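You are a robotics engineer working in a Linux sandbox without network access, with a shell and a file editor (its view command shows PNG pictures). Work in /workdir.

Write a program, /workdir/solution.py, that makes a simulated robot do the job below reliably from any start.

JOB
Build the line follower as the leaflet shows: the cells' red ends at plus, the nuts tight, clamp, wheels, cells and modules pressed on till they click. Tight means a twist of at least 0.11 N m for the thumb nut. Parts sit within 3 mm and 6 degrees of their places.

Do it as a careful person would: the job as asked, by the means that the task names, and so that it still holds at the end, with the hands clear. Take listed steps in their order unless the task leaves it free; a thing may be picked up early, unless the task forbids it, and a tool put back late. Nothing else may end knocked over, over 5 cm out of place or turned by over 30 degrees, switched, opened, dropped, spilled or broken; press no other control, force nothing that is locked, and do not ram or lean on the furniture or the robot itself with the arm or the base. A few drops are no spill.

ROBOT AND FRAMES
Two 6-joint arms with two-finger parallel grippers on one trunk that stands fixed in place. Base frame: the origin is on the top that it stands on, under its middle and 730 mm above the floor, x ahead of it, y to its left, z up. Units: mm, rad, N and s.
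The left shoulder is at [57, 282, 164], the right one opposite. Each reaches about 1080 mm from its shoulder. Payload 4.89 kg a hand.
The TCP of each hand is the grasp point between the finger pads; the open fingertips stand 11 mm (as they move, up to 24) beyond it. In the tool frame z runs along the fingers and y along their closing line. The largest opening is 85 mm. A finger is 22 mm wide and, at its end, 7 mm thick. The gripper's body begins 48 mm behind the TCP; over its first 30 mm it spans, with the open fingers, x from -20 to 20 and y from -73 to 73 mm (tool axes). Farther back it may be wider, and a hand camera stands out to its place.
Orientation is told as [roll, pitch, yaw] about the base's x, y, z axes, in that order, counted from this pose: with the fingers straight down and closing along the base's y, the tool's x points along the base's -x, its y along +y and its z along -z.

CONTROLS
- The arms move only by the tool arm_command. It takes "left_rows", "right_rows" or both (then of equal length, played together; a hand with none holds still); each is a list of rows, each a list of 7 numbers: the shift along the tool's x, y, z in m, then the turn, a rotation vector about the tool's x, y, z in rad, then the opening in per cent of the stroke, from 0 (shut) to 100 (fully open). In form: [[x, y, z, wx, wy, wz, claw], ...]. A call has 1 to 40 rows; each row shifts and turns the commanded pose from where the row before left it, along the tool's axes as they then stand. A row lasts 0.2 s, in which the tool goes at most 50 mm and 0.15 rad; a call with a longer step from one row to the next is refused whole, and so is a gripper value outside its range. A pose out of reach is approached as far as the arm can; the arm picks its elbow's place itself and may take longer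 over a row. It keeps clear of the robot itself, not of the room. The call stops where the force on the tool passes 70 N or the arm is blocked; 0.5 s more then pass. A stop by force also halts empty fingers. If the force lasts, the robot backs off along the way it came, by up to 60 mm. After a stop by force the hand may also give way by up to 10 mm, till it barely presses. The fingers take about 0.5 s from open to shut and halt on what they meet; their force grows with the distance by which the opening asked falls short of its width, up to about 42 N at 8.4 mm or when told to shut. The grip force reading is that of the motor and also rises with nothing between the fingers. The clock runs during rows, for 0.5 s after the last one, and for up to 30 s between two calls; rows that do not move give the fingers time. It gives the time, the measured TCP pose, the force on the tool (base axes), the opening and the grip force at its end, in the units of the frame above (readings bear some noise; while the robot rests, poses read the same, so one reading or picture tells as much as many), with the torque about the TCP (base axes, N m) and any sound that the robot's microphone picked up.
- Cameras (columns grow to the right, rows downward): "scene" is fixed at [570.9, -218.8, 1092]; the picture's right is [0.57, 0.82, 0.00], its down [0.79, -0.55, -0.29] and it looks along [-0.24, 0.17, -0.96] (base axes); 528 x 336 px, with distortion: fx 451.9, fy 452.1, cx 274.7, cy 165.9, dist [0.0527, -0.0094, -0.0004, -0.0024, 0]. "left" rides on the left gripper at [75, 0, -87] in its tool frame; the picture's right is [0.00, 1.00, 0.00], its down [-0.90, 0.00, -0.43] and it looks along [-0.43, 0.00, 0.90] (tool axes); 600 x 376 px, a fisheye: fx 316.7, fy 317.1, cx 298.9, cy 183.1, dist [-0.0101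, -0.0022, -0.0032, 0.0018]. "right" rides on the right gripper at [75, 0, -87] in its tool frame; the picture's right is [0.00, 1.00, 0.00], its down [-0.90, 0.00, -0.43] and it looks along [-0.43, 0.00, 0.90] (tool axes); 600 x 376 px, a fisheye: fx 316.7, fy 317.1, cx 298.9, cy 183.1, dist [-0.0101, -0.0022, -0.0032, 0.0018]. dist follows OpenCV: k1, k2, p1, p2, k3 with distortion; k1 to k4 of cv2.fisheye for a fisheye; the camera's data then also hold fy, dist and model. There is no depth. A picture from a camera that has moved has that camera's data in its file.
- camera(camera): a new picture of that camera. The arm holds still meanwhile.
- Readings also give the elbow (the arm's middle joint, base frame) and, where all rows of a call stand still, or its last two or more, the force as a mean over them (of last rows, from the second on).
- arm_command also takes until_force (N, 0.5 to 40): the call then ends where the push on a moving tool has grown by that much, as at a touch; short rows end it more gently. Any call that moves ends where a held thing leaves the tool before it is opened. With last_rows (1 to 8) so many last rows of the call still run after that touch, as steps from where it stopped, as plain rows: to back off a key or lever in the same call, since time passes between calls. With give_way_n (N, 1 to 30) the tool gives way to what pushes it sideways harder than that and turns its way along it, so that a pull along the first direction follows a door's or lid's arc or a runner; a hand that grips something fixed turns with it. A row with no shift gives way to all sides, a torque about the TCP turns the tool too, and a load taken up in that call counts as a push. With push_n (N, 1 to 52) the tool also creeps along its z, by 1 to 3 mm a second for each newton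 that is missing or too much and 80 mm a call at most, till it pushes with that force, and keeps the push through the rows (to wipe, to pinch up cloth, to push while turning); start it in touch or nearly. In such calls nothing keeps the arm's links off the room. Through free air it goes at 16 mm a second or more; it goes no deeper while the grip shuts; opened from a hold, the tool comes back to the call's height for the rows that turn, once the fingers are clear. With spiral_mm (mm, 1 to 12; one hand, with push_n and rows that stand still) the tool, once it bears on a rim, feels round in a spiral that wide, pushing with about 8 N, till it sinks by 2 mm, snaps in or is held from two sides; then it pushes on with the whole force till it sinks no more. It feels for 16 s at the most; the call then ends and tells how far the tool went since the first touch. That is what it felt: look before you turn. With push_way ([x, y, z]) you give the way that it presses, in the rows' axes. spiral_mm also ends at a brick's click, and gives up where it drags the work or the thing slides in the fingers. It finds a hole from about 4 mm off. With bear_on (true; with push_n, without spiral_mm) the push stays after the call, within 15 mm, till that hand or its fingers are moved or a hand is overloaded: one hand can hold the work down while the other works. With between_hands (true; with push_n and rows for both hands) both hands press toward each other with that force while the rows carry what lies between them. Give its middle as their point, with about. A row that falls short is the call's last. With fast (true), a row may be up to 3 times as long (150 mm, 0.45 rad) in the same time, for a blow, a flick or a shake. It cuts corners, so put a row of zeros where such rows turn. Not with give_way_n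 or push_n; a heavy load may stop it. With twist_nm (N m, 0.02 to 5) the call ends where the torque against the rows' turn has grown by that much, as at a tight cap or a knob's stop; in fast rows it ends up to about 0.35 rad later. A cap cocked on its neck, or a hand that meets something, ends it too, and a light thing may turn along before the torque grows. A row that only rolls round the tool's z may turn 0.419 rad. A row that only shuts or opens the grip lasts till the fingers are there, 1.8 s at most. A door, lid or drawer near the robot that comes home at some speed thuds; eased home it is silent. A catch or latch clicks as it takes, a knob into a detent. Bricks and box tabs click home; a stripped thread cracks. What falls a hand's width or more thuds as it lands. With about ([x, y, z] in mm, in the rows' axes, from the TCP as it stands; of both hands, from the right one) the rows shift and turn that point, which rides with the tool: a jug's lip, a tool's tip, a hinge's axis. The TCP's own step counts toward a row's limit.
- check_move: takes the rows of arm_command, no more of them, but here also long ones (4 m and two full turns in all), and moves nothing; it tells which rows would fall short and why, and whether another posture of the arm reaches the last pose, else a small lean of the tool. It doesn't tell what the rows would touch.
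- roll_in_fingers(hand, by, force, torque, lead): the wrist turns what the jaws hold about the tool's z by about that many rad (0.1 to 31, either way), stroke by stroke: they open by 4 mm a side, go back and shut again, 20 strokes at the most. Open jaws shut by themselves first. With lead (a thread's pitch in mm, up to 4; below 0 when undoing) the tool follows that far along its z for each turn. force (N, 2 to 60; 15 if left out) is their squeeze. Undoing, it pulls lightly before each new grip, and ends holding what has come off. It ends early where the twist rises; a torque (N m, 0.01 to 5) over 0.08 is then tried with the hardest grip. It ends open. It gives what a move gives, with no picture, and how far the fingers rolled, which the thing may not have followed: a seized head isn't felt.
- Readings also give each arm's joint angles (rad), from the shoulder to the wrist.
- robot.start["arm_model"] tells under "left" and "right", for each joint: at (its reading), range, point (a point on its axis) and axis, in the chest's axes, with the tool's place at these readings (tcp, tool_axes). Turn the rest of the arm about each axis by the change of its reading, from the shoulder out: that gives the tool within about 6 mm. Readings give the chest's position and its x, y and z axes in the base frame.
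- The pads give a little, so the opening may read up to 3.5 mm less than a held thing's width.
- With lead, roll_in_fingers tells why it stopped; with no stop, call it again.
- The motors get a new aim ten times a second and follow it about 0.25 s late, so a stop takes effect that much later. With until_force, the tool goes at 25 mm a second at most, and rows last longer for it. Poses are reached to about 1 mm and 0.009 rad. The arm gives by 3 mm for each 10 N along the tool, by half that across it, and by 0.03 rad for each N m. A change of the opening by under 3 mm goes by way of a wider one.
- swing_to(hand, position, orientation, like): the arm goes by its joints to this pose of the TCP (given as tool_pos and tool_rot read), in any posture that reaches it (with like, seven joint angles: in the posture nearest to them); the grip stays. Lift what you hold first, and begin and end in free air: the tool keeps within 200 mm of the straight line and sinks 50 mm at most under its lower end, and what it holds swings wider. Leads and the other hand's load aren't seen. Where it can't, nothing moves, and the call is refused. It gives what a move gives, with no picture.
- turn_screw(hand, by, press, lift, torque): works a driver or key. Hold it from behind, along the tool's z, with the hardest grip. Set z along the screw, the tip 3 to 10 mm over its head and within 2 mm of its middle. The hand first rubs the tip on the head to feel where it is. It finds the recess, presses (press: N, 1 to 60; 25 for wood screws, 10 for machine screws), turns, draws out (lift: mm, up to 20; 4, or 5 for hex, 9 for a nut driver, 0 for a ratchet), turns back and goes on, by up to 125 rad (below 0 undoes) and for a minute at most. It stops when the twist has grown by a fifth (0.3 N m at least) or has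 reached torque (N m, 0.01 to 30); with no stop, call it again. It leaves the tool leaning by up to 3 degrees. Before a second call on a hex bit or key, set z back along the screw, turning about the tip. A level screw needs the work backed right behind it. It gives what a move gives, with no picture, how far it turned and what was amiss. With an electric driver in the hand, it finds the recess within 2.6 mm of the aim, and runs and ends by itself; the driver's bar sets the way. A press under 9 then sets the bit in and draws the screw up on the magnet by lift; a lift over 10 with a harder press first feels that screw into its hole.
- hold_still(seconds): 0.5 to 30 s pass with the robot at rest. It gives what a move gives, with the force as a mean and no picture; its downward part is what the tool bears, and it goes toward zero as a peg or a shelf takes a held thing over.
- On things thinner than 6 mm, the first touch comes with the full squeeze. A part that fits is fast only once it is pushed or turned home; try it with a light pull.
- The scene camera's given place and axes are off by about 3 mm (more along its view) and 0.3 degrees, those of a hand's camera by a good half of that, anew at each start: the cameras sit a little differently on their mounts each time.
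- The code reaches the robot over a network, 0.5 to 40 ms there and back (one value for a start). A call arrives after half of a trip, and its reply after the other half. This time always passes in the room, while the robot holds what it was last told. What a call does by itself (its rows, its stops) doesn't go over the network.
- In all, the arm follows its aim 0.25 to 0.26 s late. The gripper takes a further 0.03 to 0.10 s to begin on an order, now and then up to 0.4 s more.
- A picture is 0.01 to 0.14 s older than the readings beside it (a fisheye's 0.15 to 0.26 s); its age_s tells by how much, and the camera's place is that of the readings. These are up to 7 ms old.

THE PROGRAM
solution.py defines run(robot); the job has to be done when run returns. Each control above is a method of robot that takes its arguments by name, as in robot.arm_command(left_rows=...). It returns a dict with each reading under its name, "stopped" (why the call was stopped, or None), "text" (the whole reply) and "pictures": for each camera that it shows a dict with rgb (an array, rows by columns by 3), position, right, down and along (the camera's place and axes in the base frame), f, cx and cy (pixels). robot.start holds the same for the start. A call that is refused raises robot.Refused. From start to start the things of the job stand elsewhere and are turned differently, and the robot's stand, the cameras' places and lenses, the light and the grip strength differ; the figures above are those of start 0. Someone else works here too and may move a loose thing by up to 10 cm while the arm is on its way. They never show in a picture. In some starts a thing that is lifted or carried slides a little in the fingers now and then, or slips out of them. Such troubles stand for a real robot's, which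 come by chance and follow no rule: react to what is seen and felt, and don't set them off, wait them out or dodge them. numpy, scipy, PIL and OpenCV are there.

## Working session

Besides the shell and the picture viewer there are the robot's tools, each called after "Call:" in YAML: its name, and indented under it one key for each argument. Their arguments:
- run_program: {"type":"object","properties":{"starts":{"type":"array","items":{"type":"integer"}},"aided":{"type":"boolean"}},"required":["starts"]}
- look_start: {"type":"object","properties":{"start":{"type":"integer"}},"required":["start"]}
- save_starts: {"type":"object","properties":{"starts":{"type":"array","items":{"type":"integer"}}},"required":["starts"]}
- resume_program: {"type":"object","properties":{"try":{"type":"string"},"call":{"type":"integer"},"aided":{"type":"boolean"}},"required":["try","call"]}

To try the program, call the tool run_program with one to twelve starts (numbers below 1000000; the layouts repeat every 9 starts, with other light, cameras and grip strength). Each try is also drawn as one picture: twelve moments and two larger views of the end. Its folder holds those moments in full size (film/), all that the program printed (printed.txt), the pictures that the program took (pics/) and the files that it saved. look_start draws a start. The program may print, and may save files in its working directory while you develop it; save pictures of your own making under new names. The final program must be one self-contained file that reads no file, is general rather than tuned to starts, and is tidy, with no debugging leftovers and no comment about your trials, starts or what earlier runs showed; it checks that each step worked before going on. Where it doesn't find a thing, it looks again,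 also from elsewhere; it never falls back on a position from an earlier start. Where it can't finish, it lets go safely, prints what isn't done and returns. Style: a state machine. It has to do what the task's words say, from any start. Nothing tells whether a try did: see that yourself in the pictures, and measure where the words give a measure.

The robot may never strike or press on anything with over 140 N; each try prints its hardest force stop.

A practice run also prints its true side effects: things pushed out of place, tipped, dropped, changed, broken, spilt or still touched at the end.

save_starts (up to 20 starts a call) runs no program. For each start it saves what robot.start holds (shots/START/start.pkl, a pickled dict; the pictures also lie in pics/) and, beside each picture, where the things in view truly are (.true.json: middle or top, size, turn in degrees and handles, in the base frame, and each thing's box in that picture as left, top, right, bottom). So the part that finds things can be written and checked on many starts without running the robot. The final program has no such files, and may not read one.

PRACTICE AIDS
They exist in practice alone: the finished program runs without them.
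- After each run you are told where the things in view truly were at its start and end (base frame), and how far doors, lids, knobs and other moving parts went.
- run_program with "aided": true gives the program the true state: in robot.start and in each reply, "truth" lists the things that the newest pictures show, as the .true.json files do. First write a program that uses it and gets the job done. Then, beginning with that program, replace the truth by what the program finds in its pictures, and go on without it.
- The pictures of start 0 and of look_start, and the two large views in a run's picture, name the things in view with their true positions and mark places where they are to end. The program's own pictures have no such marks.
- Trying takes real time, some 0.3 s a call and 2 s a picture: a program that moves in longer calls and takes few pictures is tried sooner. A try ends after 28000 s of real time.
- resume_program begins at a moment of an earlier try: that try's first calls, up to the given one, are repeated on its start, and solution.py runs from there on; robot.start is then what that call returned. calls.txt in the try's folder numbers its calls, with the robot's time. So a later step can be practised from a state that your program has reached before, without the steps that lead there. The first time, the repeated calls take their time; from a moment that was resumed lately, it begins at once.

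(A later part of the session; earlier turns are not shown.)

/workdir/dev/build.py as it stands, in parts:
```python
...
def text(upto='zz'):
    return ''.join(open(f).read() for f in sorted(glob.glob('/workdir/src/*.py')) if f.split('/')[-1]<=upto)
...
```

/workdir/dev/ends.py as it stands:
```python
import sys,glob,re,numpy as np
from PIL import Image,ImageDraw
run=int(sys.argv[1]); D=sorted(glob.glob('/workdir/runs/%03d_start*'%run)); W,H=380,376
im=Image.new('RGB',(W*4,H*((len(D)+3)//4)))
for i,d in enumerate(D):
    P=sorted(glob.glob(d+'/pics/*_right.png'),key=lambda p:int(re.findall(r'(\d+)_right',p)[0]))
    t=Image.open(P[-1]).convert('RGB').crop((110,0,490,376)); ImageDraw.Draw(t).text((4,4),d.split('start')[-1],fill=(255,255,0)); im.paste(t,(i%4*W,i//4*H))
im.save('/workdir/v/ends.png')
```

Call:
run_program:
  starts: [124,125,126,127,128,129,130,131,132,133,134,135]

```text
start 124: the program ran to its end; ended at 1081 s after 630 calls; force stops 0; side effects: none; picture: runs/043_start124/film.png
truly, at the start (base frame, mm): drive motor middle [203.0, -171.0, 20.0], turned 135.0 degrees; drive motor middle [482.0, 108.0, 20.0], turned 135.0 degrees; top deck middle [81.0, -209.0, 17.0], turned 45.0 degrees; deck pillar middle [173.0, -350.0, 27.0], turned 45.0 degrees; deck pillar middle [210.0, -313.0, 27.0], turned 45.0 degrees; deck pillar middle [247.0, -276.0, 27.0], turned 45.0 degrees; deck pillar middle [284.0, -240.0, 27.0], turned 45.0 degrees; motor clamp middle [468.0, 281.0, 14.0], turned 45.0 degrees; drive wheel middle [125.0, -100.0, 37.0], turned 135.0 degrees; drive wheel middle [411.0, 186.0, 37.0], turned 135.0 degrees; robot cell middle [508.0, 242.0, 18.0], turned 45.0 degrees; robot cell middle [547.0, 203.0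, 18.0], turned -135.0 degrees; line sensor middle [336.0, -187.0, 15.0], turned 45.0 degrees; thumb nut middle [562.0, 18.0, 16.0], turned 45.0 degrees; thumb nut middle [599.0, 54.0, 16.0], turned 45.0 degrees; thumb nut middle [636.0, 91.0, 16.0], turned 45.0 degrees
truly, at the end (base frame, mm): drive motor middle [279.0, -24.0, 39.0], turned 135.0 degrees; drive motor middle [335.0, 32.0, 39.0], turned 135.0 degrees; top deck middle [328.0, -17.0, 71.0], turned 45.0 degrees; deck pillar middle [405.0, -47.0, 46.0], turned 59.0 degrees; deck pillar middle [357.0, -94.0, 46.0], turned 49.0 degrees; motor clamp middle [307.0, 4.0, 56.0], turned 45.0 degrees; drive wheel middle [253.0, -22.0, 39.0], turned 135.0 degrees; drive wheel middle [333.0, 58.0, 39.0], turned 135.0 degrees; robot cell middle [344.0, -33.0, 40.0], turned 44.0 degrees; robot cell middle [366.0, -55.0, 39.0], turned 45.0 degrees; line sensor middle [398.0, -87.0, 34.0], turned 45.0 degrees; thumb nut middle [252.0, 11.0, 75.0], turned 43.0 degrees; thumb nut middle [405.0, -46.0, 75.0], turned 10.0 degrees; thumb nut middle [357.0, -94.0, 75.0], turned 17.0 degrees; thumb nut middle [301.0, 59.0, 75.0], turned 42.0 degrees; robot controller middle [328.0, -17.0, 79.0], turned 45.0 degrees
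The line follower is built.

start 125: the program ran to its end; ended at 1117 s after 649 calls; force stops 0; side effects: none; picture: runs/043_start125/film.png
truly, at the start (base frame, mm): drive motor middle [203.0, -171.0, 20.0], turned 135.0 degrees; drive motor middle [482.0, 108.0, 20.0], turned 135.0 degrees; top deck middle [81.0, -209.0, 17.0], turned 45.0 degrees; deck pillar middle [173.0, -350.0, 27.0], turned 45.0 degrees; deck pillar middle [210.0, -313.0, 27.0], turned 45.0 degrees; deck pillar middle [247.0, -276.0, 27.0], turned 45.0 degrees; deck pillar middle [284.0, -240.0, 27.0], turned 45.0 degrees; motor clamp middle [468.0, 281.0, 14.0], turned 45.0 degrees; drive wheel middle [125.0, -100.0, 37.0], turned 135.0 degrees; drive wheel middle [411.0, 186.0, 37.0], turned 135.0 degrees; robot cell middle [508.0, 242.0, 18.0], turned 45.0 degrees; robot cell middle [547.0, 203.0, 18.0], turned -135.0 degrees; line sensor middle [336.0, -187.0, 15.0], turned 45.0 degrees; thumb nut middle [562.0, 18.0, 16.0], turned 45.0 degrees; thumb nut middle [599.0, 54.0, 16.0], turned 45.0 degrees; thumb nut middle [636.0, 91.0, 16.0], turned 45.0 degrees
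truly, at the end (base frame, mm): drive motor middle [279.0, -25.0, 39.0], turned 136.0 degrees; drive motor middle [334.0, 32.0, 39.0], turned 136.0 degrees; top deck middle [328.0, -18.0, 71.0], turned 45.0 degrees; deck pillar middle [405.0, -45.0, 46.0], turned 64.0 degrees; deck pillar middle [357.0, -94.0, 46.0], turned 23.0 degrees; deck pillar middle [299.0, 58.0, 46.0], turned -137.0 degrees; motor clamp middle [307.0, 3.0, 56.0], turned 46.0 degrees; drive wheel middle [254.0, -23.0, 39.0], turned 136.0 degrees; drive wheel middle [332.0, 57.0, 39.0], turned 136.0 degrees; robot cell middle [344.0, -33.0, 39.0], turned 46.0 degrees; robot cell middle [366.0, -55.0, 39.0], turned 46.0 degrees; line sensor middle [399.0, -86.0, 34.0], turned 46.0 degrees; thumb nut middle [358.0, -94.0, 75.0], turned 4.0 degrees; thumb nut middle [252.0, 10.0, 75.0], turned 46.0 degrees; thumb nut middle [299.0, 58.0, 75.0], turned 25.0 degrees; thumb nut middle [405.0, -45.0, 75.0], turned 15.0 degrees
The line follower is built.

start 126: the program ran to its end; ended at 1201 s after 706 calls; force stops 0; side effects: none; picture: runs/043_start126/film.png
truly, at the start (base frame, mm): drive motor middle [203.0, -171.0, 20.0], turned 135.0 degrees; drive motor middle [482.0, 108.0, 20.0], turned 135.0 degrees; top deck middle [81.0, -209.0, 17.0], turned 45.0 degrees; deck pillar middle [173.0, -350.0, 27.0], turned 45.0 degrees; deck pillar middle [210.0, -313.0, 27.0], turned 45.0 degrees; deck pillar middle [247.0, -276.0, 27.0], turned 45.0 degrees; deck pillar middle [284.0, -240.0, 27.0], turned 45.0 degrees; motor clamp middle [468.0, 281.0, 14.0], turned 45.0 degrees; drive wheel middle [125.0, -100.0, 37.0], turned 135.0 degrees; drive wheel middle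 [411.0, 186.0, 37.0], turned 135.0 degrees; robot cell middle [508.0, 242.0, 18.0], turned 45.0 degrees; robot cell middle [547.0, 203.0, 18.0], turned -135.0 degrees; line sensor middle [336.0, -187.0, 15.0], turned 45.0 degrees; thumb nut middle [562.0, 18.0, 16.0], turned 45.0 degrees; thumb nut middle [599.0, 54.0, 16.0], turned 45.0 degrees; thumb nut middle [636.0, 91.0, 16.0], turned 45.0 degrees
truly, at the end (base frame, mm): drive motor middle [279.0, -23.0, 39.0], turned 135.0 degrees; drive motor middle [334.0, 32.0, 39.0], turned 135.0 degrees; top deck middle [328.0, -18.0, 71.0], turned 45.0 degrees; deck pillar middle [404.0, -46.0, 46.0], turned 68.0 degrees; deck pillar middle [356.0, -94.0, 46.0], turned 29.0 degrees; motor clamp middle [307.0, 4.0, 56.0], turned 45.0 degrees; drive wheel middle [253.0, -22.0, 39.0], turned 135.0 degrees; drive wheel middle [333.0, 58.0, 39.0], turned 135.0 degrees; robot cell middle [344.0, -33.0, 40.0], turned 45.0 degrees; robot cell middle [366.0, -55.0, 40.0], turned 45.0 degrees; line sensor middle [397.0, -87.0, 34.0], turned 45.0 degrees; thumb nut middle [252.0, 11.0, 75.0], turned 44.0 degrees; thumb nut middle [356.0, -94.0, 75.0], turned 6.0 degrees; thumb nut middle [300.0, 59.0, 75.0], turned 16.0 degrees; thumb nut middle [405.0, -46.0, 75.0], turned 19.0 degrees; robot controller middle [328.0, -18.0, 79.0], turned 45.0 degrees
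The line follower is built.

start 127: the program ran to its end; ended at 1114 s after 615 calls; force stops 0; side effects: none; picture: runs/043_start127/film.png
truly, at the start (base frame, mm): drive motor middle [203.0, -171.0, 20.0], turned 135.0 degrees; drive motor middle [482.0, 108.0, 20.0], turned 135.0 degrees; top deck middle [81.0, -209.0, 17.0], turned 45.0 degrees; deck pillar middle [173.0, -350.0, 27.0], turned 45.0 degrees; deck pillar middle [210.0, -313.0, 27.0], turned 45.0 degrees; deck pillar middle [247.0, -276.0, 27.0], turned 45.0 degrees; deck pillar middle [284.0, -240.0, 27.0], turned 45.0 degrees; motor clamp middle [468.0, 281.0, 14.0], turned 45.0 degrees; drive wheel middle [125.0, -100.0, 37.0], turned 135.0 degrees; drive wheel middle [411.0, 186.0, 37.0], turned 135.0 degrees; robot cell middle [508.0, 242.0, 18.0], turned 45.0 degrees; robot cell middle [547.0, 203.0, 18.0], turned -135.0 degrees; line sensor middle [336.0, -187.0, 15.0], turned 45.0 degrees; thumb nut middle [562.0, 18.0, 16.0], turned 45.0 degrees; thumb nut middle [599.0, 54.0, 16.0], turned 45.0 degrees; thumb nut middle [636.0, 91.0, 16.0], turned 45.0 degrees
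truly, at the end (base frame, mm): drive motor middle [279.0, -25.0, 39.0], turned 135.0 degrees; drive motor middle [334.0, 32.0, 39.0], turned 135.0 degrees; top deck middle [329.0, -18.0, 71.0], turned 45.0 degrees; deck pillar middle [404.0, -46.0, 46.0], turned 67.0 degrees; deck pillar middle [356.0, -94.0, 46.0], turned 47.0 degrees; deck pillar middle [252.0, 10.0, 46.0], turned 74.0 degrees; motor clamp middle [307.0, 3.0, 56.0], turned 46.0 degrees; drive wheel middle [253.0, -23.0, 39.0], turned 135.0 degrees; drive wheel middle [332.0, 57.0, 39.0], turned 135.0 degrees; robot cell middle [344.0, -33.0, 39.0], turned 45.0 degrees; robot cell middle [366.0, -55.0, 39.0], turned 45.0 degrees; line sensor middle [398.0, -87.0, 34.0], turned 46.0 degrees; thumb nut middle [357.0, -94.0, 75.0], turned 17.0 degrees; thumb nut middle [252.0, 10.0, 75.0], turned 47.0 degrees; thumb nut middle [299.0, 58.0, 75.0], turned 28.0 degrees; thumb nut middle [405.0, -46.0, 75.0], turned 9.0 degrees
grasp: the cell slipped out
The line follower is built.

start 128: the program ran to its end; ended at 1112 s after 658 calls; force stops 0; side effects: none; picture: runs/043_start128/film.png
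truly, at the start (base frame, mm): drive motor middle [274.0, -100.0, 20.0], turned 135.0 degrees; drive motor middle [553.0, 179.0, 20.0], turned 135.0 degrees; top deck middle [152.0, -138.0, 17.0], turned 45.0 degrees; deck pillar middle [244.0, -279.0, 27.0], turned 45.0 degrees; deck pillar middle [281.0, -243.0, 27.0], turned 45.0 degrees; deck pillar middle [317.0, -206.0, 27.0], turned 45.0 degrees; deck pillar middle [354.0, -169.0, 27.0], turned 45.0 degrees; motor clamp middle [539.0, 352.0, 14.0], turned 45.0 degrees; drive wheel middle [196.0, -30.0, 37.0], turned 135.0 degrees; drive wheel middle [482.0, 257.0, 37.0], turned 135.0 degrees; robot cell middle [578.0, 313.0, 18.0], turned 45.0 degrees; robot cell middle [617.0, 274.0, 18.0], turned -135.0 degrees; line sensor middle [407.0, -117.0, 15.0], turned 45.0 degrees; thumb nut middle [633.0, 88.0, 16.0], turned 45.0 degrees; thumb nut middle [670.0, 125.0, 16.0], turned 45.0 degrees; thumb nut middle [706.0, 162.0, 16.0], turned 45.0 degrees
truly, at the end (base frame, mm): drive motor middle [350.0, 46.0, 39.0], turned 136.0 degrees; drive motor middle [404.0, 102.0, 39.0], turned 136.0 degrees; top deck middle [399.0, 53.0, 71.0], turned 45.0 degrees; deck pillar middle [475.0, 25.0, 46.0], turned 45.0 degrees; deck pillar middle [428.0, -23.0, 46.0], turned 42.0 degrees; deck pillar middle [323.0, 80.0, 46.0], turned 71.0 degrees; deck pillar middle [370.0, 129.0, 46.0], turned 41.0 degrees; motor clamp middle [378.0, 74.0, 56.0], turned 46.0 degrees; drive wheel middle [324.0, 47.0, 39.0], turned 136.0 degrees; drive wheel middle [402.0, 128.0, 39.0], turned 136.0 degrees; robot cell middle [415.0, 37.0, 40.0], turned 45.0 degrees; robot cell middle [437.0, 16.0, 40.0], turned 45.0 degrees;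 line sensor middle [469.0, -16.0, 34.0], turned 46.0 degrees; thumb nut middle [322.0, 80.0, 75.0], turned 47.0 degrees; thumb nut middle [476.0, 25.0, 75.0], turned 17.0 degrees; thumb nut middle [370.0, 129.0, 75.0], turned 41.0 degrees
The line follower is built.

start 129: the program ran to its end; ended at 1065 s after 612 calls; force stops 0; side effects: none; picture: runs/043_start129/film.png
truly, at the start (base frame, mm): drive motor middle [203.0, -171.0, 20.0], turned 135.0 degrees; drive motor middle [482.0, 108.0, 20.0], turned 135.0 degrees; top deck middle [81.0, -209.0, 17.0], turned 45.0 degrees; deck pillar middle [173.0, -350.0, 27.0], turned 45.0 degrees; deck pillar middle [210.0, -313.0, 27.0], turned 45.0 degrees; deck pillar middle [247.0, -276.0, 27.0], turned 45.0 degrees; deck pillar middle [284.0, -240.0, 27.0], turned 45.0 degrees; motor clamp middle [468.0, 281.0, 14.0], turned 45.0 degrees; drive wheel middle [125.0, -100.0, 37.0], turned 135.0 degrees; drive wheel middle [411.0, 186.0, 37.0], turned 135.0 degrees; robot cell middle [508.0, 242.0, 18.0], turned 45.0 degrees; robot cell middle [547.0, 203.0, 18.0], turned -135.0 degrees; line sensor middle [336.0, -187.0, 15.0], turned 45.0 degrees; thumb nut middle [562.0, 18.0, 16.0], turned 45.0 degrees; thumb nut middle [599.0, 54.0, 16.0], turned 45.0 degrees; thumb nut middle [636.0, 91.0, 16.0], turned 45.0 degrees
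truly, at the end (base frame, mm): drive motor middle [278.0, -24.0, 39.0], turned 135.0 degrees; drive motor middle [334.0, 32.0, 39.0], turned 135.0 degrees; top deck middle [328.0, -18.0, 71.0], turned 45.0 degrees; deck pillar middle [404.0, -46.0, 46.0], turned 65.0 degrees; deck pillar middle [357.0, -93.0, 46.0], turned 42.0 degrees; motor clamp middle [307.0, 4.0, 56.0], turned 45.0 degrees; drive wheel middle [252.0, -22.0, 39.0], turned 135.0 degrees; drive wheel middle [332.0, 58.0, 39.0], turned 135.0 degrees; robot cell middle [344.0, -33.0, 39.0], turned 45.0 degrees; robot cell middle [366.0, -55.0, 39.0], turned 45.0 degrees; line sensor middle [398.0, -87.0, 34.0], turned 46.0 degrees; thumb nut middle [357.0, -94.0, 75.0], turned 6.0 degrees; thumb nut middle [251.0, 10.0, 75.0], turned 40.0 degrees; thumb nut middle [299.0, 59.0, 75.0], turned 31.0 degrees; thumb nut middle [404.0, -45.0, 75.0], turned 20.0 degrees; robot controller middle [328.0, -18.0, 79.0], turned 45.0 degrees
The line follower is built.

start 130: the program ran to its end; ended at 1105 s after 629 calls; force stops 0; side effects: none; picture: runs/043_start130/film.png
truly, at the start (base frame, mm): drive motor middle [203.0, -171.0, 20.0], turned 135.0 degrees; drive motor middle [482.0, 108.0, 20.0], turned 135.0 degrees; top deck middle [81.0, -209.0, 17.0], turned 45.0 degrees; deck pillar middle [173.0, -350.0, 27.0], turned 45.0 degrees; deck pillar middle [210.0, -313.0, 27.0], turned 45.0 degrees; deck pillar middle [247.0, -276.0, 27.0], turned 45.0 degrees; deck pillar middle [284.0, -240.0, 27.0], turned 45.0 degrees; motor clamp middle [468.0, 281.0, 14.0], turned 45.0 degrees; drive wheel middle [125.0, -100.0, 37.0], turned 135.0 degrees; drive wheel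 middle [411.0, 186.0, 37.0], turned 135.0 degrees; robot cell middle [508.0, 242.0, 18.0], turned 45.0 degrees; robot cell middle [547.0, 203.0, 18.0], turned -135.0 degrees; line sensor middle [336.0, -187.0, 15.0], turned 45.0 degrees; thumb nut middle [562.0, 18.0, 16.0], turned 45.0 degrees; thumb nut middle [599.0, 54.0, 16.0], turned 45.0 degrees; thumb nut middle [636.0, 91.0, 16.0], turned 45.0 degrees
truly, at the end (base frame, mm): drive motor middle [278.0, -24.0, 39.0], turned 135.0 degrees; drive motor middle [334.0, 32.0, 39.0], turned 135.0 degrees; top deck middle [328.0, -18.0, 71.0], turned 45.0 degrees; deck pillar middle [404.0, -46.0, 46.0], turned 68.0 degrees; deck pillar middle [356.0, -94.0, 46.0], turned 42.0 degrees; motor clamp middle [307.0, 3.0, 56.0], turned 45.0 degrees; drive wheel middle [252.0, -23.0, 39.0], turned 135.0 degrees; drive wheel middle [332.0, 57.0, 39.0], turned 135.0 degrees; robot cell middle [343.0, -33.0, 39.0], turned 45.0 degrees; robot cell middle [365.0, -55.0, 39.0], turned 45.0 degrees; line sensor middle [397.0, -87.0, 34.0], turned 45.0 degrees; thumb nut middle [251.0, 10.0, 75.0], turned 48.0 degrees; thumb nut middle [404.0, -46.0, 75.0], turned 14.0 degrees; thumb nut middle [300.0, 58.0, 75.0], turned 37.0 degrees; thumb nut middle [356.0, -94.0, 75.0], turned 11.0 degrees; robot controller middle [328.0, -18.0, 79.0], turned 45.0 degrees
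The line follower is built.

start 131: the program ran to its end; ended at 1143 s after 676 calls; force stops 0; side effects: none; picture: runs/043_start131/film.png
truly, at the start (base frame, mm): drive motor middle [274.0, -100.0, 20.0], turned 135.0 degrees; drive motor middle [553.0, 179.0, 20.0], turned 135.0 degrees; top deck middle [152.0, -138.0, 17.0], turned 45.0 degrees; deck pillar middle [244.0, -279.0, 27.0], turned 45.0 degrees; deck pillar middle [281.0, -243.0, 27.0], turned 45.0 degrees; deck pillar middle [317.0, -206.0, 27.0], turned 45.0 degrees; deck pillar middle [354.0, -169.0, 27.0], turned 45.0 degrees; motor clamp middle [539.0, 352.0, 14.0], turned 45.0 degrees; drive wheel middle [196.0, -30.0, 37.0], turned 135.0 degrees; drive wheel middle [482.0, 257.0, 37.0], turned 135.0 degrees; robot cell middle [578.0, 313.0, 18.0], turned 45.0 degrees; robot cell middle [617.0, 274.0, 18.0], turned -135.0 degrees; line sensor middle [407.0, -117.0, 15.0], turned 45.0 degrees; thumb nut middle [633.0, 88.0, 16.0], turned 45.0 degrees; thumb nut middle [670.0, 125.0, 16.0], turned 45.0 degrees; thumb nut middle [706.0, 162.0, 16.0], turned 45.0 degrees
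truly, at the end (base frame, mm): drive motor middle [350.0, 46.0, 39.0], turned 135.0 degrees; drive motor middle [405.0, 103.0, 39.0], turned 135.0 degrees; top deck middle [399.0, 53.0, 71.0], turned 45.0 degrees; deck pillar middle [476.0, 25.0, 46.0], turned 68.0 degrees; deck pillar middle [428.0, -23.0, 46.0], turned 46.0 degrees; deck pillar middle [323.0, 81.0, 46.0], turned 62.0 degrees; motor clamp middle [378.0, 74.0, 56.0], turned 45.0 degrees; drive wheel middle [324.0, 48.0, 39.0], turned 135.0 degrees; drive wheel middle [403.0, 128.0, 39.0], turned 135.0 degrees; robot cell middle [415.0, 37.0, 40.0], turned 45.0 degrees; robot cell middle [437.0, 16.0, 39.0], turned 45.0 degrees; line sensor middle [469.0, -16.0, 34.0], turned 46.0 degrees; thumb nut middle [476.0, 25.0, 75.0], turned 10.0 degrees; thumb nut middle [323.0, 81.0, 75.0], turned 29.0 degrees; thumb nut middle [370.0, 129.0, 75.0], turned 22.0 degrees; thumb nut middle [428.0, -23.0, 75.0], turned 8.0 degrees
The line follower is built.

start 132: the program ran to its end; ended at 1360 s after 836 calls; force stops 0; side effects: none; picture: runs/043_start132/film.png
truly, at the start (base frame, mm): drive motor middle [203.0, -171.0, 20.0], turned 135.0 degrees; drive motor middle [482.0, 108.0, 20.0], turned 135.0 degrees; top deck middle [81.0, -209.0, 17.0], turned 45.0 degrees; deck pillar middle [173.0, -350.0, 27.0], turned 45.0 degrees; deck pillar middle [210.0, -313.0, 27.0], turned 45.0 degrees; deck pillar middle [247.0, -276.0, 27.0], turned 45.0 degrees; deck pillar middle [284.0, -240.0, 27.0], turned 45.0 degrees; motor clamp middle [468.0, 281.0, 14.0], turned 45.0 degrees; drive wheel middle [125.0, -100.0, 37.0], turned 135.0 degrees; drive wheel middle [411.0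, 186.0, 37.0], turned 135.0 degrees; robot cell middle [508.0, 242.0, 18.0], turned 45.0 degrees; robot cell middle [547.0, 203.0, 18.0], turned -135.0 degrees; line sensor middle [336.0, -187.0, 15.0], turned 45.0 degrees; thumb nut middle [562.0, 18.0, 16.0], turned 45.0 degrees; thumb nut middle [599.0, 54.0, 16.0], turned 45.0 degrees; thumb nut middle [636.0, 91.0, 16.0], turned 45.0 degrees
truly, at the end (base frame, mm): drive motor middle [279.0, -25.0, 39.0], turned 135.0 degrees; drive motor middle [334.0, 31.0, 39.0], turned 135.0 degrees; top deck middle [328.0, -18.0, 71.0], turned 45.0 degrees; deck pillar middle [405.0, -47.0, 46.0], turned 67.0 degrees; deck pillar middle [358.0, -95.0, 46.0], turned 22.0 degrees; motor clamp middle [307.0, 3.0, 56.0], turned 45.0 degrees; drive wheel middle [253.0, -23.0, 39.0], turned 135.0 degrees; drive wheel middle [332.0, 57.0, 39.0], turned 135.0 degrees; robot cell middle [344.0, -34.0, 39.0], turned 45.0 degrees; robot cell middle [366.0, -56.0, 39.0], turned 45.0 degrees; line sensor middle [398.0, -87.0, 34.0], turned 46.0 degrees; thumb nut middle [357.0, -95.0, 75.0], turned 12.0 degrees; thumb nut middle [300.0, 58.0, 75.0], turned 31.0 degrees; thumb nut middle [252.0, 10.0, 75.0], turned 42.0 degrees; thumb nut middle [405.0, -46.0, 75.0], turned 20.0 degrees; robot controller middle [328.0, -18.0, 79.0], turned 45.0 degrees
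insert: the motor does not go into its place
carry: the pillar slipped out
The line follower is built.

start 133: the program ran to its end; ended at 1136 s after 650 calls; force stops 0; side effects: none; picture: runs/043_start133/film.png
truly, at the start (base frame, mm): drive motor middle [203.0, -171.0, 20.0], turned 135.0 degrees; drive motor middle [482.0, 108.0, 20.0], turned 135.0 degrees; top deck middle [81.0, -209.0, 17.0], turned 45.0 degrees; deck pillar middle [173.0, -350.0, 27.0], turned 45.0 degrees; deck pillar middle [210.0, -313.0, 27.0], turned 45.0 degrees; deck pillar middle [247.0, -276.0, 27.0], turned 45.0 degrees; deck pillar middle [284.0, -240.0, 27.0], turned 45.0 degrees; motor clamp middle [468.0, 281.0, 14.0], turned 45.0 degrees; drive wheel middle [125.0, -100.0, 37.0], turned 135.0 degrees; drive wheel middle [411.0, 186.0, 37.0], turned 135.0 degrees; robot cell middle [508.0, 242.0, 18.0], turned 45.0 degrees; robot cell middle [547.0, 203.0, 18.0], turned -135.0 degrees; line sensor middle [336.0, -187.0, 15.0], turned 45.0 degrees; thumb nut middle [562.0, 18.0, 16.0], turned 45.0 degrees; thumb nut middle [599.0, 54.0, 16.0], turned 45.0 degrees; thumb nut middle [636.0, 91.0, 16.0], turned 45.0 degrees
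truly, at the end (base frame, mm): drive motor middle [279.0, -25.0, 39.0], turned 135.0 degrees; drive motor middle [334.0, 32.0, 39.0], turned 135.0 degrees; top deck middle [328.0, -19.0, 71.0], turned 46.0 degrees; deck pillar middle [405.0, -45.0, 46.0], turned 47.0 degrees; deck pillar middle [357.0, -94.0, 46.0], turned 24.0 degrees; deck pillar middle [300.0, 58.0, 46.0], turned -159.0 degrees; motor clamp middle [307.0, 3.0, 56.0], turned 46.0 degrees; drive wheel middle [253.0, -23.0, 39.0], turned 135.0 degrees; drive wheel middle [332.0, 58.0, 39.0], turned 135.0 degrees; robot cell middle [344.0, -33.0, 39.0], turned 45.0 degrees; robot cell middle [366.0, -55.0, 39.0], turned 46.0 degrees; line sensor middle [398.0, -87.0, 34.0], turned 46.0 degrees; thumb nut middle [300.0, 58.0, 75.0], turned 34.0 degrees; thumb nut middle [252.0, 10.0, 75.0], turned 41.0 degrees; thumb nut middle [357.0, -94.0, 75.0], turned 7.0 degrees; thumb nut middle [405.0, -46.0, 75.0], turned 15.0 degrees
The line follower is built.

start 134: the program ran to its end; ended at 1115 s after 653 calls; force stops 0; side effects: none; picture: runs/043_start134/film.png
truly, at the start (base frame, mm): drive motor middle [203.0, -171.0, 20.0], turned 135.0 degrees; drive motor middle [482.0, 108.0, 20.0], turned 135.0 degrees; top deck middle [81.0, -209.0, 17.0], turned 45.0 degrees; deck pillar middle [173.0, -350.0, 27.0], turned 45.0 degrees; deck pillar middle [210.0, -313.0, 27.0], turned 45.0 degrees; deck pillar middle [247.0, -276.0, 27.0], turned 45.0 degrees; deck pillar middle [284.0, -240.0, 27.0], turned 45.0 degrees; motor clamp middle [468.0, 281.0, 14.0], turned 45.0 degrees; drive wheel middle [125.0, -100.0, 37.0], turned 135.0 degrees; drive wheel middle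 [411.0, 186.0, 37.0], turned 135.0 degrees; robot cell middle [508.0, 242.0, 18.0], turned 45.0 degrees; robot cell middle [547.0, 203.0, 18.0], turned -135.0 degrees; line sensor middle [336.0, -187.0, 15.0], turned 45.0 degrees; thumb nut middle [562.0, 18.0, 16.0], turned 45.0 degrees; thumb nut middle [599.0, 54.0, 16.0], turned 45.0 degrees; thumb nut middle [636.0, 91.0, 16.0], turned 45.0 degrees
truly, at the end (base frame, mm): drive motor middle [279.0, -23.0, 39.0], turned 135.0 degrees; drive motor middle [334.0, 32.0, 39.0], turned 135.0 degrees; top deck middle [328.0, -17.0, 71.0], turned 45.0 degrees; deck pillar middle [404.0, -45.0, 46.0], turned 67.0 degrees; deck pillar middle [356.0, -94.0, 46.0], turned 22.0 degrees; motor clamp middle [307.0, 4.0, 56.0], turned 45.0 degrees; drive wheel middle [253.0, -21.0, 39.0], turned 134.0 degrees; drive wheel middle [332.0, 58.0, 39.0], turned 135.0 degrees; robot cell middle [344.0, -33.0, 39.0], turned 45.0 degrees; robot cell middle [366.0, -55.0, 39.0], turned 45.0 degrees; line sensor middle [397.0, -87.0, 34.0], turned 44.0 degrees; thumb nut middle [300.0, 59.0, 75.0], turned 102.0 degrees; thumb nut middle [356.0, -94.0, 75.0], turned 3.0 degrees; thumb nut middle [252.0, 11.0, 75.0], turned 31.0 degrees; thumb nut middle [405.0, -46.0, 75.0], turned 13.0 degrees; robot controller middle [328.0, -17.0, 79.0], turned 45.0 degrees
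grasp: the thumb nut is not between the fingers
The line follower is built.

start 135: the program ran to its end; ended at 1230 s after 729 calls; force stops 0; side effects: none; picture: runs/043_start135/film.png
truly, at the start (base frame, mm): drive motor middle [203.0, -171.0, 20.0], turned 135.0 degrees; drive motor middle [482.0, 108.0, 20.0], turned 135.0 degrees; top deck middle [81.0, -209.0, 17.0], turned 45.0 degrees; deck pillar middle [173.0, -350.0, 27.0], turned 45.0 degrees; deck pillar middle [210.0, -313.0, 27.0], turned 45.0 degrees; deck pillar middle [247.0, -276.0, 27.0], turned 45.0 degrees; deck pillar middle [284.0, -240.0, 27.0], turned 45.0 degrees; motor clamp middle [468.0, 281.0, 14.0], turned 45.0 degrees; drive wheel middle [125.0, -100.0, 37.0], turned 135.0 degrees; drive wheel middle [411.0, 186.0, 37.0], turned 135.0 degrees; robot cell middle [508.0, 242.0, 18.0], turned 45.0 degrees; robot cell middle [547.0, 203.0, 18.0], turned -135.0 degrees; line sensor middle [336.0, -187.0, 15.0], turned 45.0 degrees; thumb nut middle [562.0, 18.0, 16.0], turned 45.0 degrees; thumb nut middle [599.0, 54.0, 16.0], turned 45.0 degrees; thumb nut middle [636.0, 91.0, 16.0], turned 45.0 degrees
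truly, at the end (base frame, mm): drive motor middle [278.0, -23.0, 39.0], turned 135.0 degrees; drive motor middle [334.0, 33.0, 39.0], turned 135.0 degrees; top deck middle [328.0, -17.0, 71.0], turned 45.0 degrees; deck pillar middle [404.0, -45.0, 46.0], turned 51.0 degrees; deck pillar middle [356.0, -93.0, 46.0], turned 41.0 degrees; motor clamp middle [307.0, 4.0, 56.0], turned 45.0 degrees; drive wheel middle [253.0, -21.0, 39.0], turned 135.0 degrees; drive wheel middle [333.0, 58.0, 39.0], turned 135.0 degrees; robot cell middle [344.0, -33.0, 39.0], turned 45.0 degrees; robot cell middle [365.0, -55.0, 40.0], turned 44.0 degrees; line sensor middle [397.0, -87.0, 34.0], turned 45.0 degrees; thumb nut middle [356.0, -94.0, 75.0], turned 8.0 degrees; thumb nut middle [252.0, 12.0, 75.0], turned 41.0 degrees; thumb nut middle [404.0, -46.0, 75.0], turned 14.0 degrees; thumb nut middle [300.0, 59.0, 75.0], turned 30.0 degrees; robot controller middle [328.0, -17.0, 79.0], turned 45.0 degrees
The line follower is built.
```

```bash
cd /workdir && python dev/ends.py 43 && ls runs/043_start132 && head -5 runs/043_start132/calls.txt | cut -c1-300; sed -n 30,125p runs/043_start132/calls.txt | cut -c1-200
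```

```text
calls.txt
film
film.png
pics
printed.txt
solution.py
1 2.8 s arm_command
2 2.8 s camera
3 2.8 s check_move
4 8.1 s arm_command
5 8.1 s camera
30 38.2 s check_move
31 40.8 s arm_command
32 40.8 s camera
33 41.3 s check_move
34 43.8 s arm_command
35 43.8 s camera
36 44.2 s check_move
37 46.7 s arm_command
38 46.7 s camera
39 47.0 s check_move
40 49.6 s arm_command
41 49.6 s camera
42 50.1 s check_move
43 52.5 s arm_command
44 52.5 s camera
45 57.1 s arm_command
46 57.1 s camera
47 58.9 s arm_command
48 61.0 s arm_command
49 62.1 s arm_command
50 63.2 s arm_command
51 64.3 s arm_command
52 64.3 s camera
53 65.6 s arm_command
54 68.5 s arm_command
55 68.5 s camera
56 70.6 s arm_command
57 71.7 s arm_command
58 72.8 s arm_command
59 74.0 s arm_command
60 75.1 s arm_command
61 76.2 s arm_command
62 77.5 s arm_command
63 78.6 s arm_command
64 79.7 s arm_command
65 81.0 s arm_command
66 82.6 s arm_command
67 82.6 s camera
68 84.7 s arm_command
69 85.8 s arm_command
70 87.0 s arm_command
71 88.1 s arm_command
72 89.2 s arm_command
73 90.4 s arm_command
74 91.9 s arm_command
75 93.0 s arm_command
76 94.1 s arm_command
77 95.2 s arm_command
78 96.6 s arm_command
79 98.1 s arm_command
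80 98.1 s camera
81 100.3 s arm_command
82 101.4 s arm_command
83 102.5 s arm_command
84 103.6 s arm_command
85 104.8 s arm_command
86 106.5 s arm_command
87 107.6 s arm_command
88 108.8 s arm_command
89 110.1 s arm_command
90 111.6 s arm_command
91 111.6 s camera
92 113.9 s arm_command
93 115.0 s arm_command
94 116.1 s arm_command
95 117.2 s arm_command
96 118.3 s arm_command
97 119.4 s arm_command
98 120.9 s arm_command
99 122.0 s arm_command
100 123.2 s arm_command
101 124.5 s arm_command
102 127.6 s arm_command
103 127.6 s camera
104 129.7 s arm_command
105 130.8 s arm_command
106 132.0 s arm_command
107 133.1 s arm_command
108 134.2 s arm_command
109 135.2 s arm_command
110 136.3 s arm_command
111 137.7 s arm_command
112 139.0 s arm_command
113 139.9 s arm_command
114 141.6 s arm_command
115 141.6 s check_move
116 145.6 s arm_command
117 145.6 s camera
118 145.7 s check_move
119 150.4 s arm_command
120 150.4 s camera
121 150.5 s check_move
122 155.2 s arm_command
123 155.2 s camera
124 155.3 s check_move
125 160.1 s arm_command
```

View /workdir/v/ends.png

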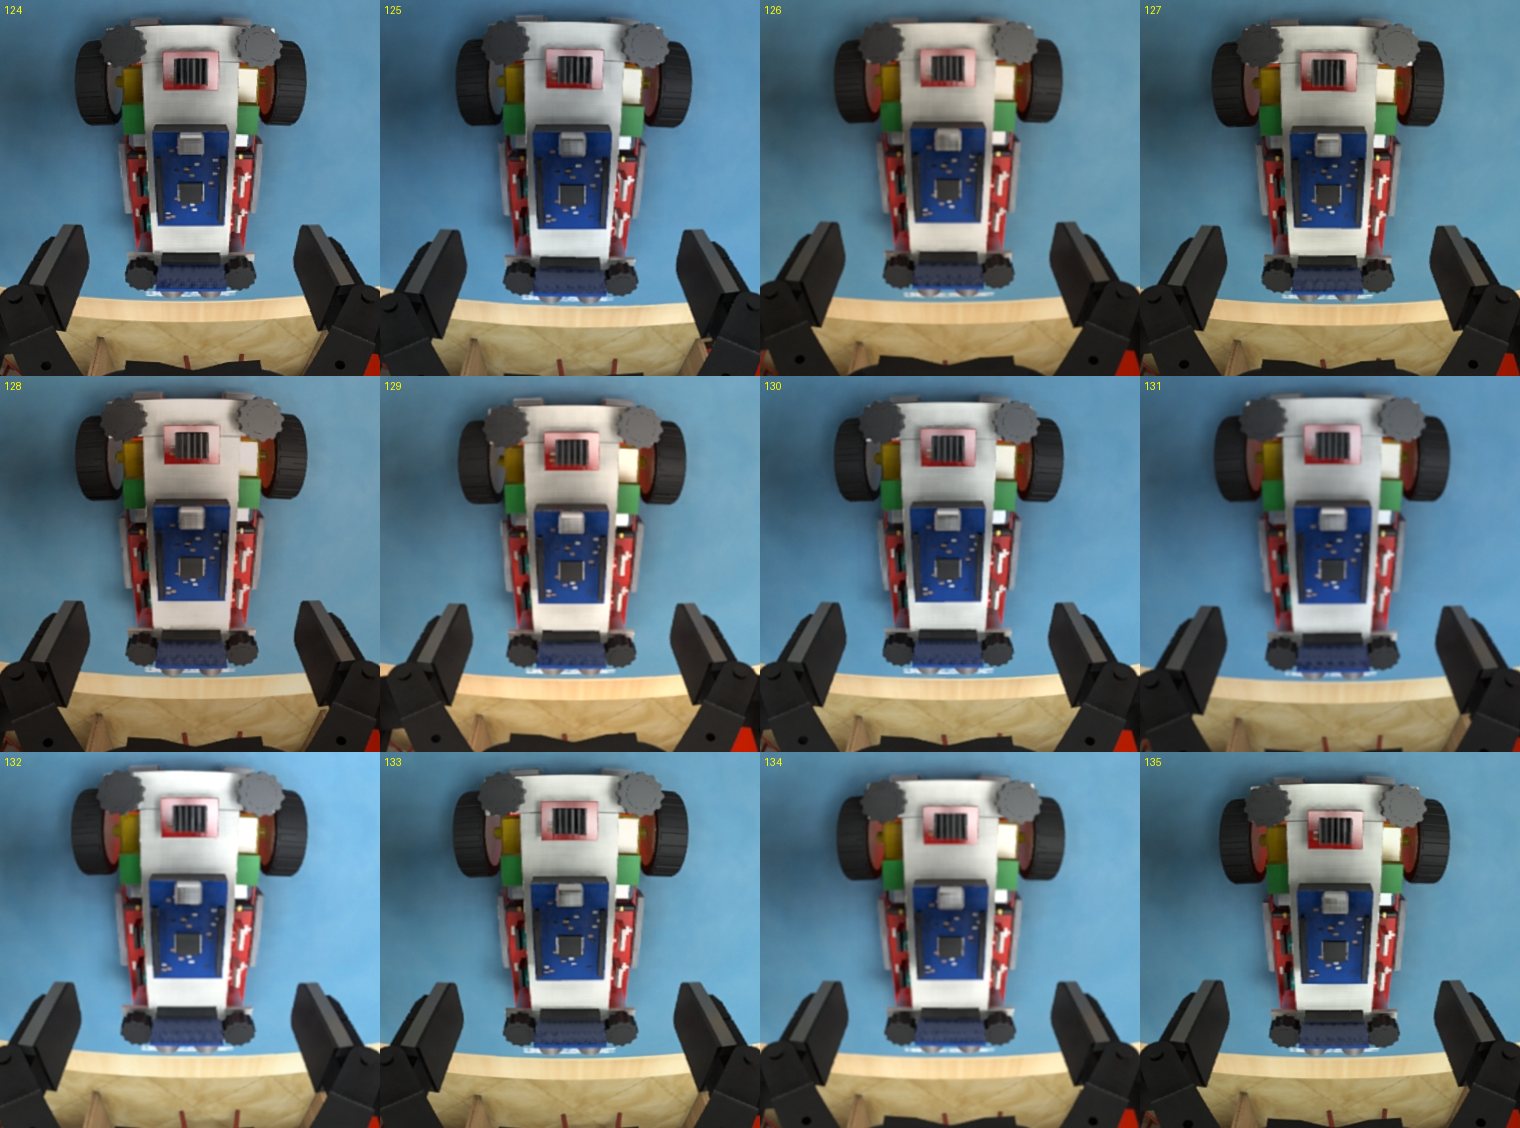

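```bash
cd /workdir && ls runs/043_start132/pics | grep png | sed -n 14,26p; python - <<'EOF'
import glob,re
from PIL import Image,ImageDraw
P=sorted(glob.glob('runs/043_start132/pics/*_right.png'),key=lambda p:int(re.findall(r'(\d+)_right',p)[0]))
sel=P[14:20]
im=Image.new('RGB',(1800,752))
for i,p in enumerate(sel):
    t=Image.open(p).convert('RGB'); ImageDraw.Draw(t).text((4,4),p.split('/')[-1],fill=(255,255,0)); im.paste(t,(i%3*600,i//3*376))
im.save('v/m132.png')
EOF
```

```text
038_right.png
041_right.png
045_right.png
048_right.png
052_right.png
054_right.png
062_right.png
065_right.png
080_right.png
095_right.png
108_right.png
123_right.png
139_right.png
```

View /workdir/v/m132.png

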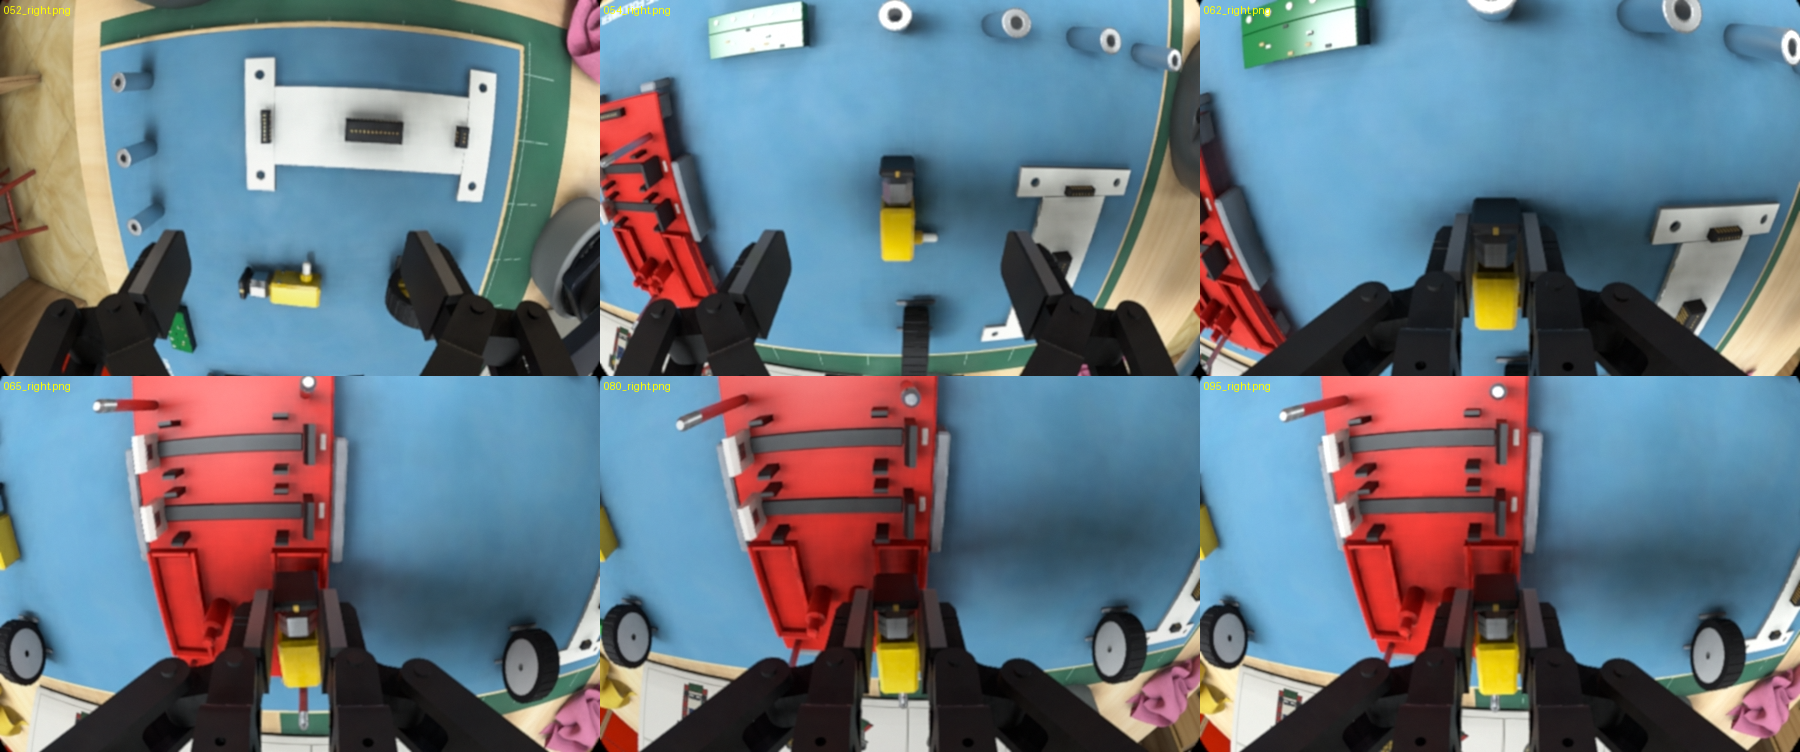

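```bash
cd /workdir && cat src/a_geometry.py src/b_camera.py | head -240
```

```text
"""Builds the line follower kit with the right arm and its hand camera."""

import collections
import contextlib
import functools
import itertools
import re
from dataclasses import dataclass

import cv2
import numpy as np
from scipy.ndimage import gaussian_filter
from scipy.spatial.transform import Rotation

# ------------------------------------------------------------------------------------------------
# Poses are 4 x 4 matrices in mm.
# ------------------------------------------------------------------------------------------------

X, Y, Z = np.eye(3)


def unit(v):
    return v / (np.linalg.norm(v, axis=-1, keepdims=True) + 1e-12)


def combinations(*values):
    return np.array(list(itertools.product(*values)), float)


def spin(vector):
    return cv2.Rodrigues(np.asarray(vector, float))[0]


def spin_vector(R):
    return Rotation.from_matrix(R).as_rotvec()


def pose(p=(0, 0, 0), R=np.eye(3)):
    T = np.eye(4)
    T[:3, :3], T[:3, 3] = R, p
    return T


def turn(axis, degrees):
    return pose(R=spin(axis * np.radians(degrees)))


def shift(x=0.0, y=0.0, z=0.0):
    return pose((x, y, z))


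def inverse(T):
    return np.linalg.inv(T)


def apply(T, points):
    return np.asarray(points, float) @ T[:3, :3].T + T[:3, 3]


def moved(T, by):
    return pose(T[:3, 3] + by, T[:3, :3])


def nudged(T, step):
    """T shifted by step[:3] and turned about its own origin by step[3:], both in the base's axes."""
    return pose(T[:3, 3] + step[:3], spin(step[3:]) @ T[:3, :3])


def gap(A, B):
    """The step that takes A to B."""
    return np.r_[B[:3, 3] - A[:3, 3], spin_vector(B[:3, :3] @ A[:3, :3].T)]


def angle_between(a, b):
    return np.degrees(np.arccos(np.clip(unit(a) @ unit(b), -1, 1)))


# ------------------------------------------------------------------------------------------------
# Shapes are unions of painted boxes and cylinders.
# ------------------------------------------------------------------------------------------------

def box(centre, size, paint):
    return -1, centre, size, paint, 0


def bevelled(centre, size, bevel, paint):
    return [box(centre, np.array(size) - 2 * bevel * (1 - axis), paint) for axis in (X, Y, Z)]


def rod(axis, centre, diameter, length, paint, bore=0):
    size = [diameter] * 3
    size[axis] = length
    return axis, centre, size, paint, bore


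class Shape:
    def __init__(self, solids):
        self.axis = np.array([s[0] for s in solids])
        self.centre = np.array([s[1] for s in solids], float)
        self.half = np.array([s[2] for s in solids], float) / 2
        self.paint, self.bore = np.array([s[3] for s in solids]), np.array([s[4] for s in solids]) / 2
        self.radial = ((np.arange(3) != self.axis[:, None]) & (self.axis[:, None] >= 0)).astype(float)
        self.radius = (self.half * self.radial).max(1)
        self.low, self.high = (self.centre - self.half).min(0), (self.centre + self.half).max(0)
        self.middle, self.reach = (self.low + self.high) / 2, np.linalg.norm(self.high - self.low) / 2
        self.edges = self._edges()
        self.skin = self.points(*self.edges[:2])

    def _edges(self, spacing=1.8):
        """Samples along all sharp edges: the solid, the place in its unit box and the tangent."""
        solid, place, tangent = [], [], []
        for i, (axis, half) in enumerate(zip(self.axis, self.half)):
            for a in range(3) if axis < 0 else [axis]:
                b, c = (a + 1) % 3, (a + 2) % 3
                A, B, C = np.eye(3)[[a, b, c]]
                if axis < 0:
                    n = int(min(2 * half[a] / spacing, 4 + half[a] / 2))
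                    for t, s, r in itertools.product((np.arange(n) + 1) / (n + 1) * 2 - 1, (-1, 1), (-1, 1)):
                        solid.append(i), place.append(t * A + s * B + r * C), tangent.append(A)
                else:
                    n = int(np.clip(2 * np.pi * half[b] / spacing, 12, 60))
                    radii = [1, self.bore[i] / half[b]] if self.bore[i] else [1]
                    for t, s, r in itertools.product(np.arange(n) * 2 * np.pi / n, (-1, 1), radii):
                        solid.append(i), place.append(s * A + r * (np.cos(t) * B + np.sin(t) * C))
                        tangent.append(np.cos(t) * C - np.sin(t) * B)
        return np.array(solid), np.array(place), np.array(tangent)

    def outline(self, eye):
        """The sharp edges and the cylinders' contour lines as seen from eye."""
        solid, place, tangent = ([a] for a in self.edges)
        for i in np.flatnonzero(self.axis >= 0):
            A, away = np.eye(3)[self.axis[i]], (eye - self.centre[i]) * self.radial[i]
            lean = self.radius[i] / (np.linalg.norm(away) + 1e-9)
            n = int(self.half[i] @ A)
            if lean < 0.7 and n:
                along = ((np.arange(n) + 1) / (n + 1) * 2 - 1)[:, None] * A
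                for s in (-1, 1):
                    place.append(along + unit(away) * lean + s * np.cross(A, unit(away)) * np.sqrt(1 - lean ** 2))
                    solid.append(np.full(n, i)), tangent.append(np.tile(A, (n, 1)))
        return np.concatenate(solid), np.concatenate(place), np.concatenate(tangent)

    def points(self, solid, place):
        return self.centre[solid] + self.half[solid] * place

    def cast(self, eye, rays):
        """Depth and paint of each ray's first hit; the depth is inf for a miss."""
        rays = np.where(np.abs(rays) < 1e-9, 1e-9, rays)
        offset = self.centre - eye
        mid = [np.outer(1 / rays[:, a], offset[:, a]) for a in range(3)]
        span = [np.outer(1 / np.abs(rays[:, a]), self.half[:, a]) for a in range(3)]
        enters = [m - s for m, s in zip(mid, span)]
        leave = np.minimum(np.minimum(mid[0] + span[0], mid[1] + span[1]), mid[2] + span[2])
        a, b = rays ** 2 @ self.radial.T + 1e-12, rays @ (offset * self.radial).T
        square = b * b - a * ((offset ** 2 * self.radial).sum(1) - self.radius ** 2)
        root, is_round = np.sqrt(np.maximum(square, 0)), self.axis >= 0
        enters.append(np.where(is_round, np.where(square > 0, (b - root) / a, np.inf), -np.inf))
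        leave = np.minimum(leave, np.where(is_round, (b + root) / a, np.inf))
        enter = np.maximum(np.maximum(enters[0], enters[1]), np.maximum(enters[2], enters[3]))
        if self.bore.any():
            root = np.sqrt(np.maximum(square - a * (self.radius ** 2 - self.bore ** 2), 0)) * (self.bore > 0)
            enter = np.where(np.abs(a * enter - b) < root, (b + root) / a, enter)
        enter = np.where((enter < leave) & (enter > 0), enter, np.inf)
        return enter.min(1), self.paint[enter.argmin(1)]

    def touches(self, points, room):
        """Whether any point is nearer to the shape than its room."""
        near = ((points > self.low - room[:, None]) & (points < self.high + room[:, None])).all(1)
        if not near.any():
            return False
        points, room = points[near], room[near, None]
        k = ((self.centre + self.half > (points - room).min(0)) & (self.centre - self.half < (points + room).max(0))).all(1)
        d = np.abs(points[:, None] - self.centre[k])
        across = np.linalg.norm(d * self.radial[k], axis=2, keepdims=True) - self.radius[k, None]
        d = np.where(self.radial[k] > 0, across / np.where(across > 0, np.sqrt(2), 1), d - self.half[k])
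        return (np.linalg.norm(np.maximum(d, 0), axis=2) + np.minimum(d.max(2), 0) < room).any()


# ------------------------------------------------------------------------------------------------
# Cameras
# ------------------------------------------------------------------------------------------------

class View:
    """A picture with its lens and the camera's pose (x right, y down, z along)."""

    def __init__(self, data):
        u, _, vt = np.linalg.svd(np.array([data["right"], data["down"], data["along"]], float).T)
        self.pose = pose(data["position"], u @ vt)
        self.focal = np.array([data["f"], data.get("fy", data["f"])])
        self.centre = np.array([data["cx"], data["cy"]])
        self.dist, self.fisheye = np.array(data["dist"], float), data["model"] == "fisheye"
        self.rgb = np.asarray(data["rgb"], np.float32)
        self.size = np.array(self.rgb.shape[1::-1])

    @property
    def eye(self):
        return self.pose[:3, 3]

    def _stretch(self, s):
        k = self.dist
        return 1 + s * (k[0] + s * (k[1] + s * (k[2] + s * k[3] if self.fisheye else k[4])))

    def _skew(self, q):
        p1, p2 = self.dist[2:4]
        x, y = q[..., 0], q[..., 1]
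        return np.stack([2 * p1 * x * y + p2 * (3 * x * x + y * y), p1 * (x * x + 3 * y * y) + 2 * p2 * x * y], -1)

    def pixels(self, local):
        """Where points, given in the camera's own axes, show in the picture."""
        q, depth = local[..., :2], local[..., 2:]
        if self.fisheye:
            angle = np.arctan2(np.linalg.norm(q, axis=-1, keepdims=True), depth)
            return unit(q) * angle * self._stretch(angle ** 2) * self.focal + self.centre
        q = np.clip(q / np.maximum(depth, 1e-3), -2, 2)
        return (q * self._stretch((q * q).sum(-1, keepdims=True)) + self._skew(q)) * self.focal + self.centre

    def project(self, points):
        return self.pixels((points - self.eye) @ self.pose[:3, :3])

    def rays(self, pixels):
        q = seen = (pixels - self.centre) / self.focal
        for _ in range(3):
            q = (seen if self.fisheye else seen - self._skew(q)) / self._stretch((q * q).sum(-1, keepdims=True))
        angle = np.linalg.norm(q, axis=-1, keepdims=True)
        local = (unit(q) * np.sin(angle), np.cos(angle)) if self.fisheye else (q, np.ones_like(angle))
        return unit(np.concatenate(local, -1)) @ self.pose[:3, :3].T

    def on_level(self, pixels, z):
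        rays = self.rays(pixels)
        return self.eye + rays * (z - self.eye[2]) / np.minimum(rays[..., 2:], -1e-3)

    def shows(self, pixels, border=4):
        return ((pixels > border) & (pixels < self.size - 1 - border)).all(-1)

    def sample(self, pixels):
        return cv2.remap(self.rgb, pixels.astype(np.float32), None, cv2.INTER_CUBIC, borderMode=cv2.BORDER_REPLICATE)
```

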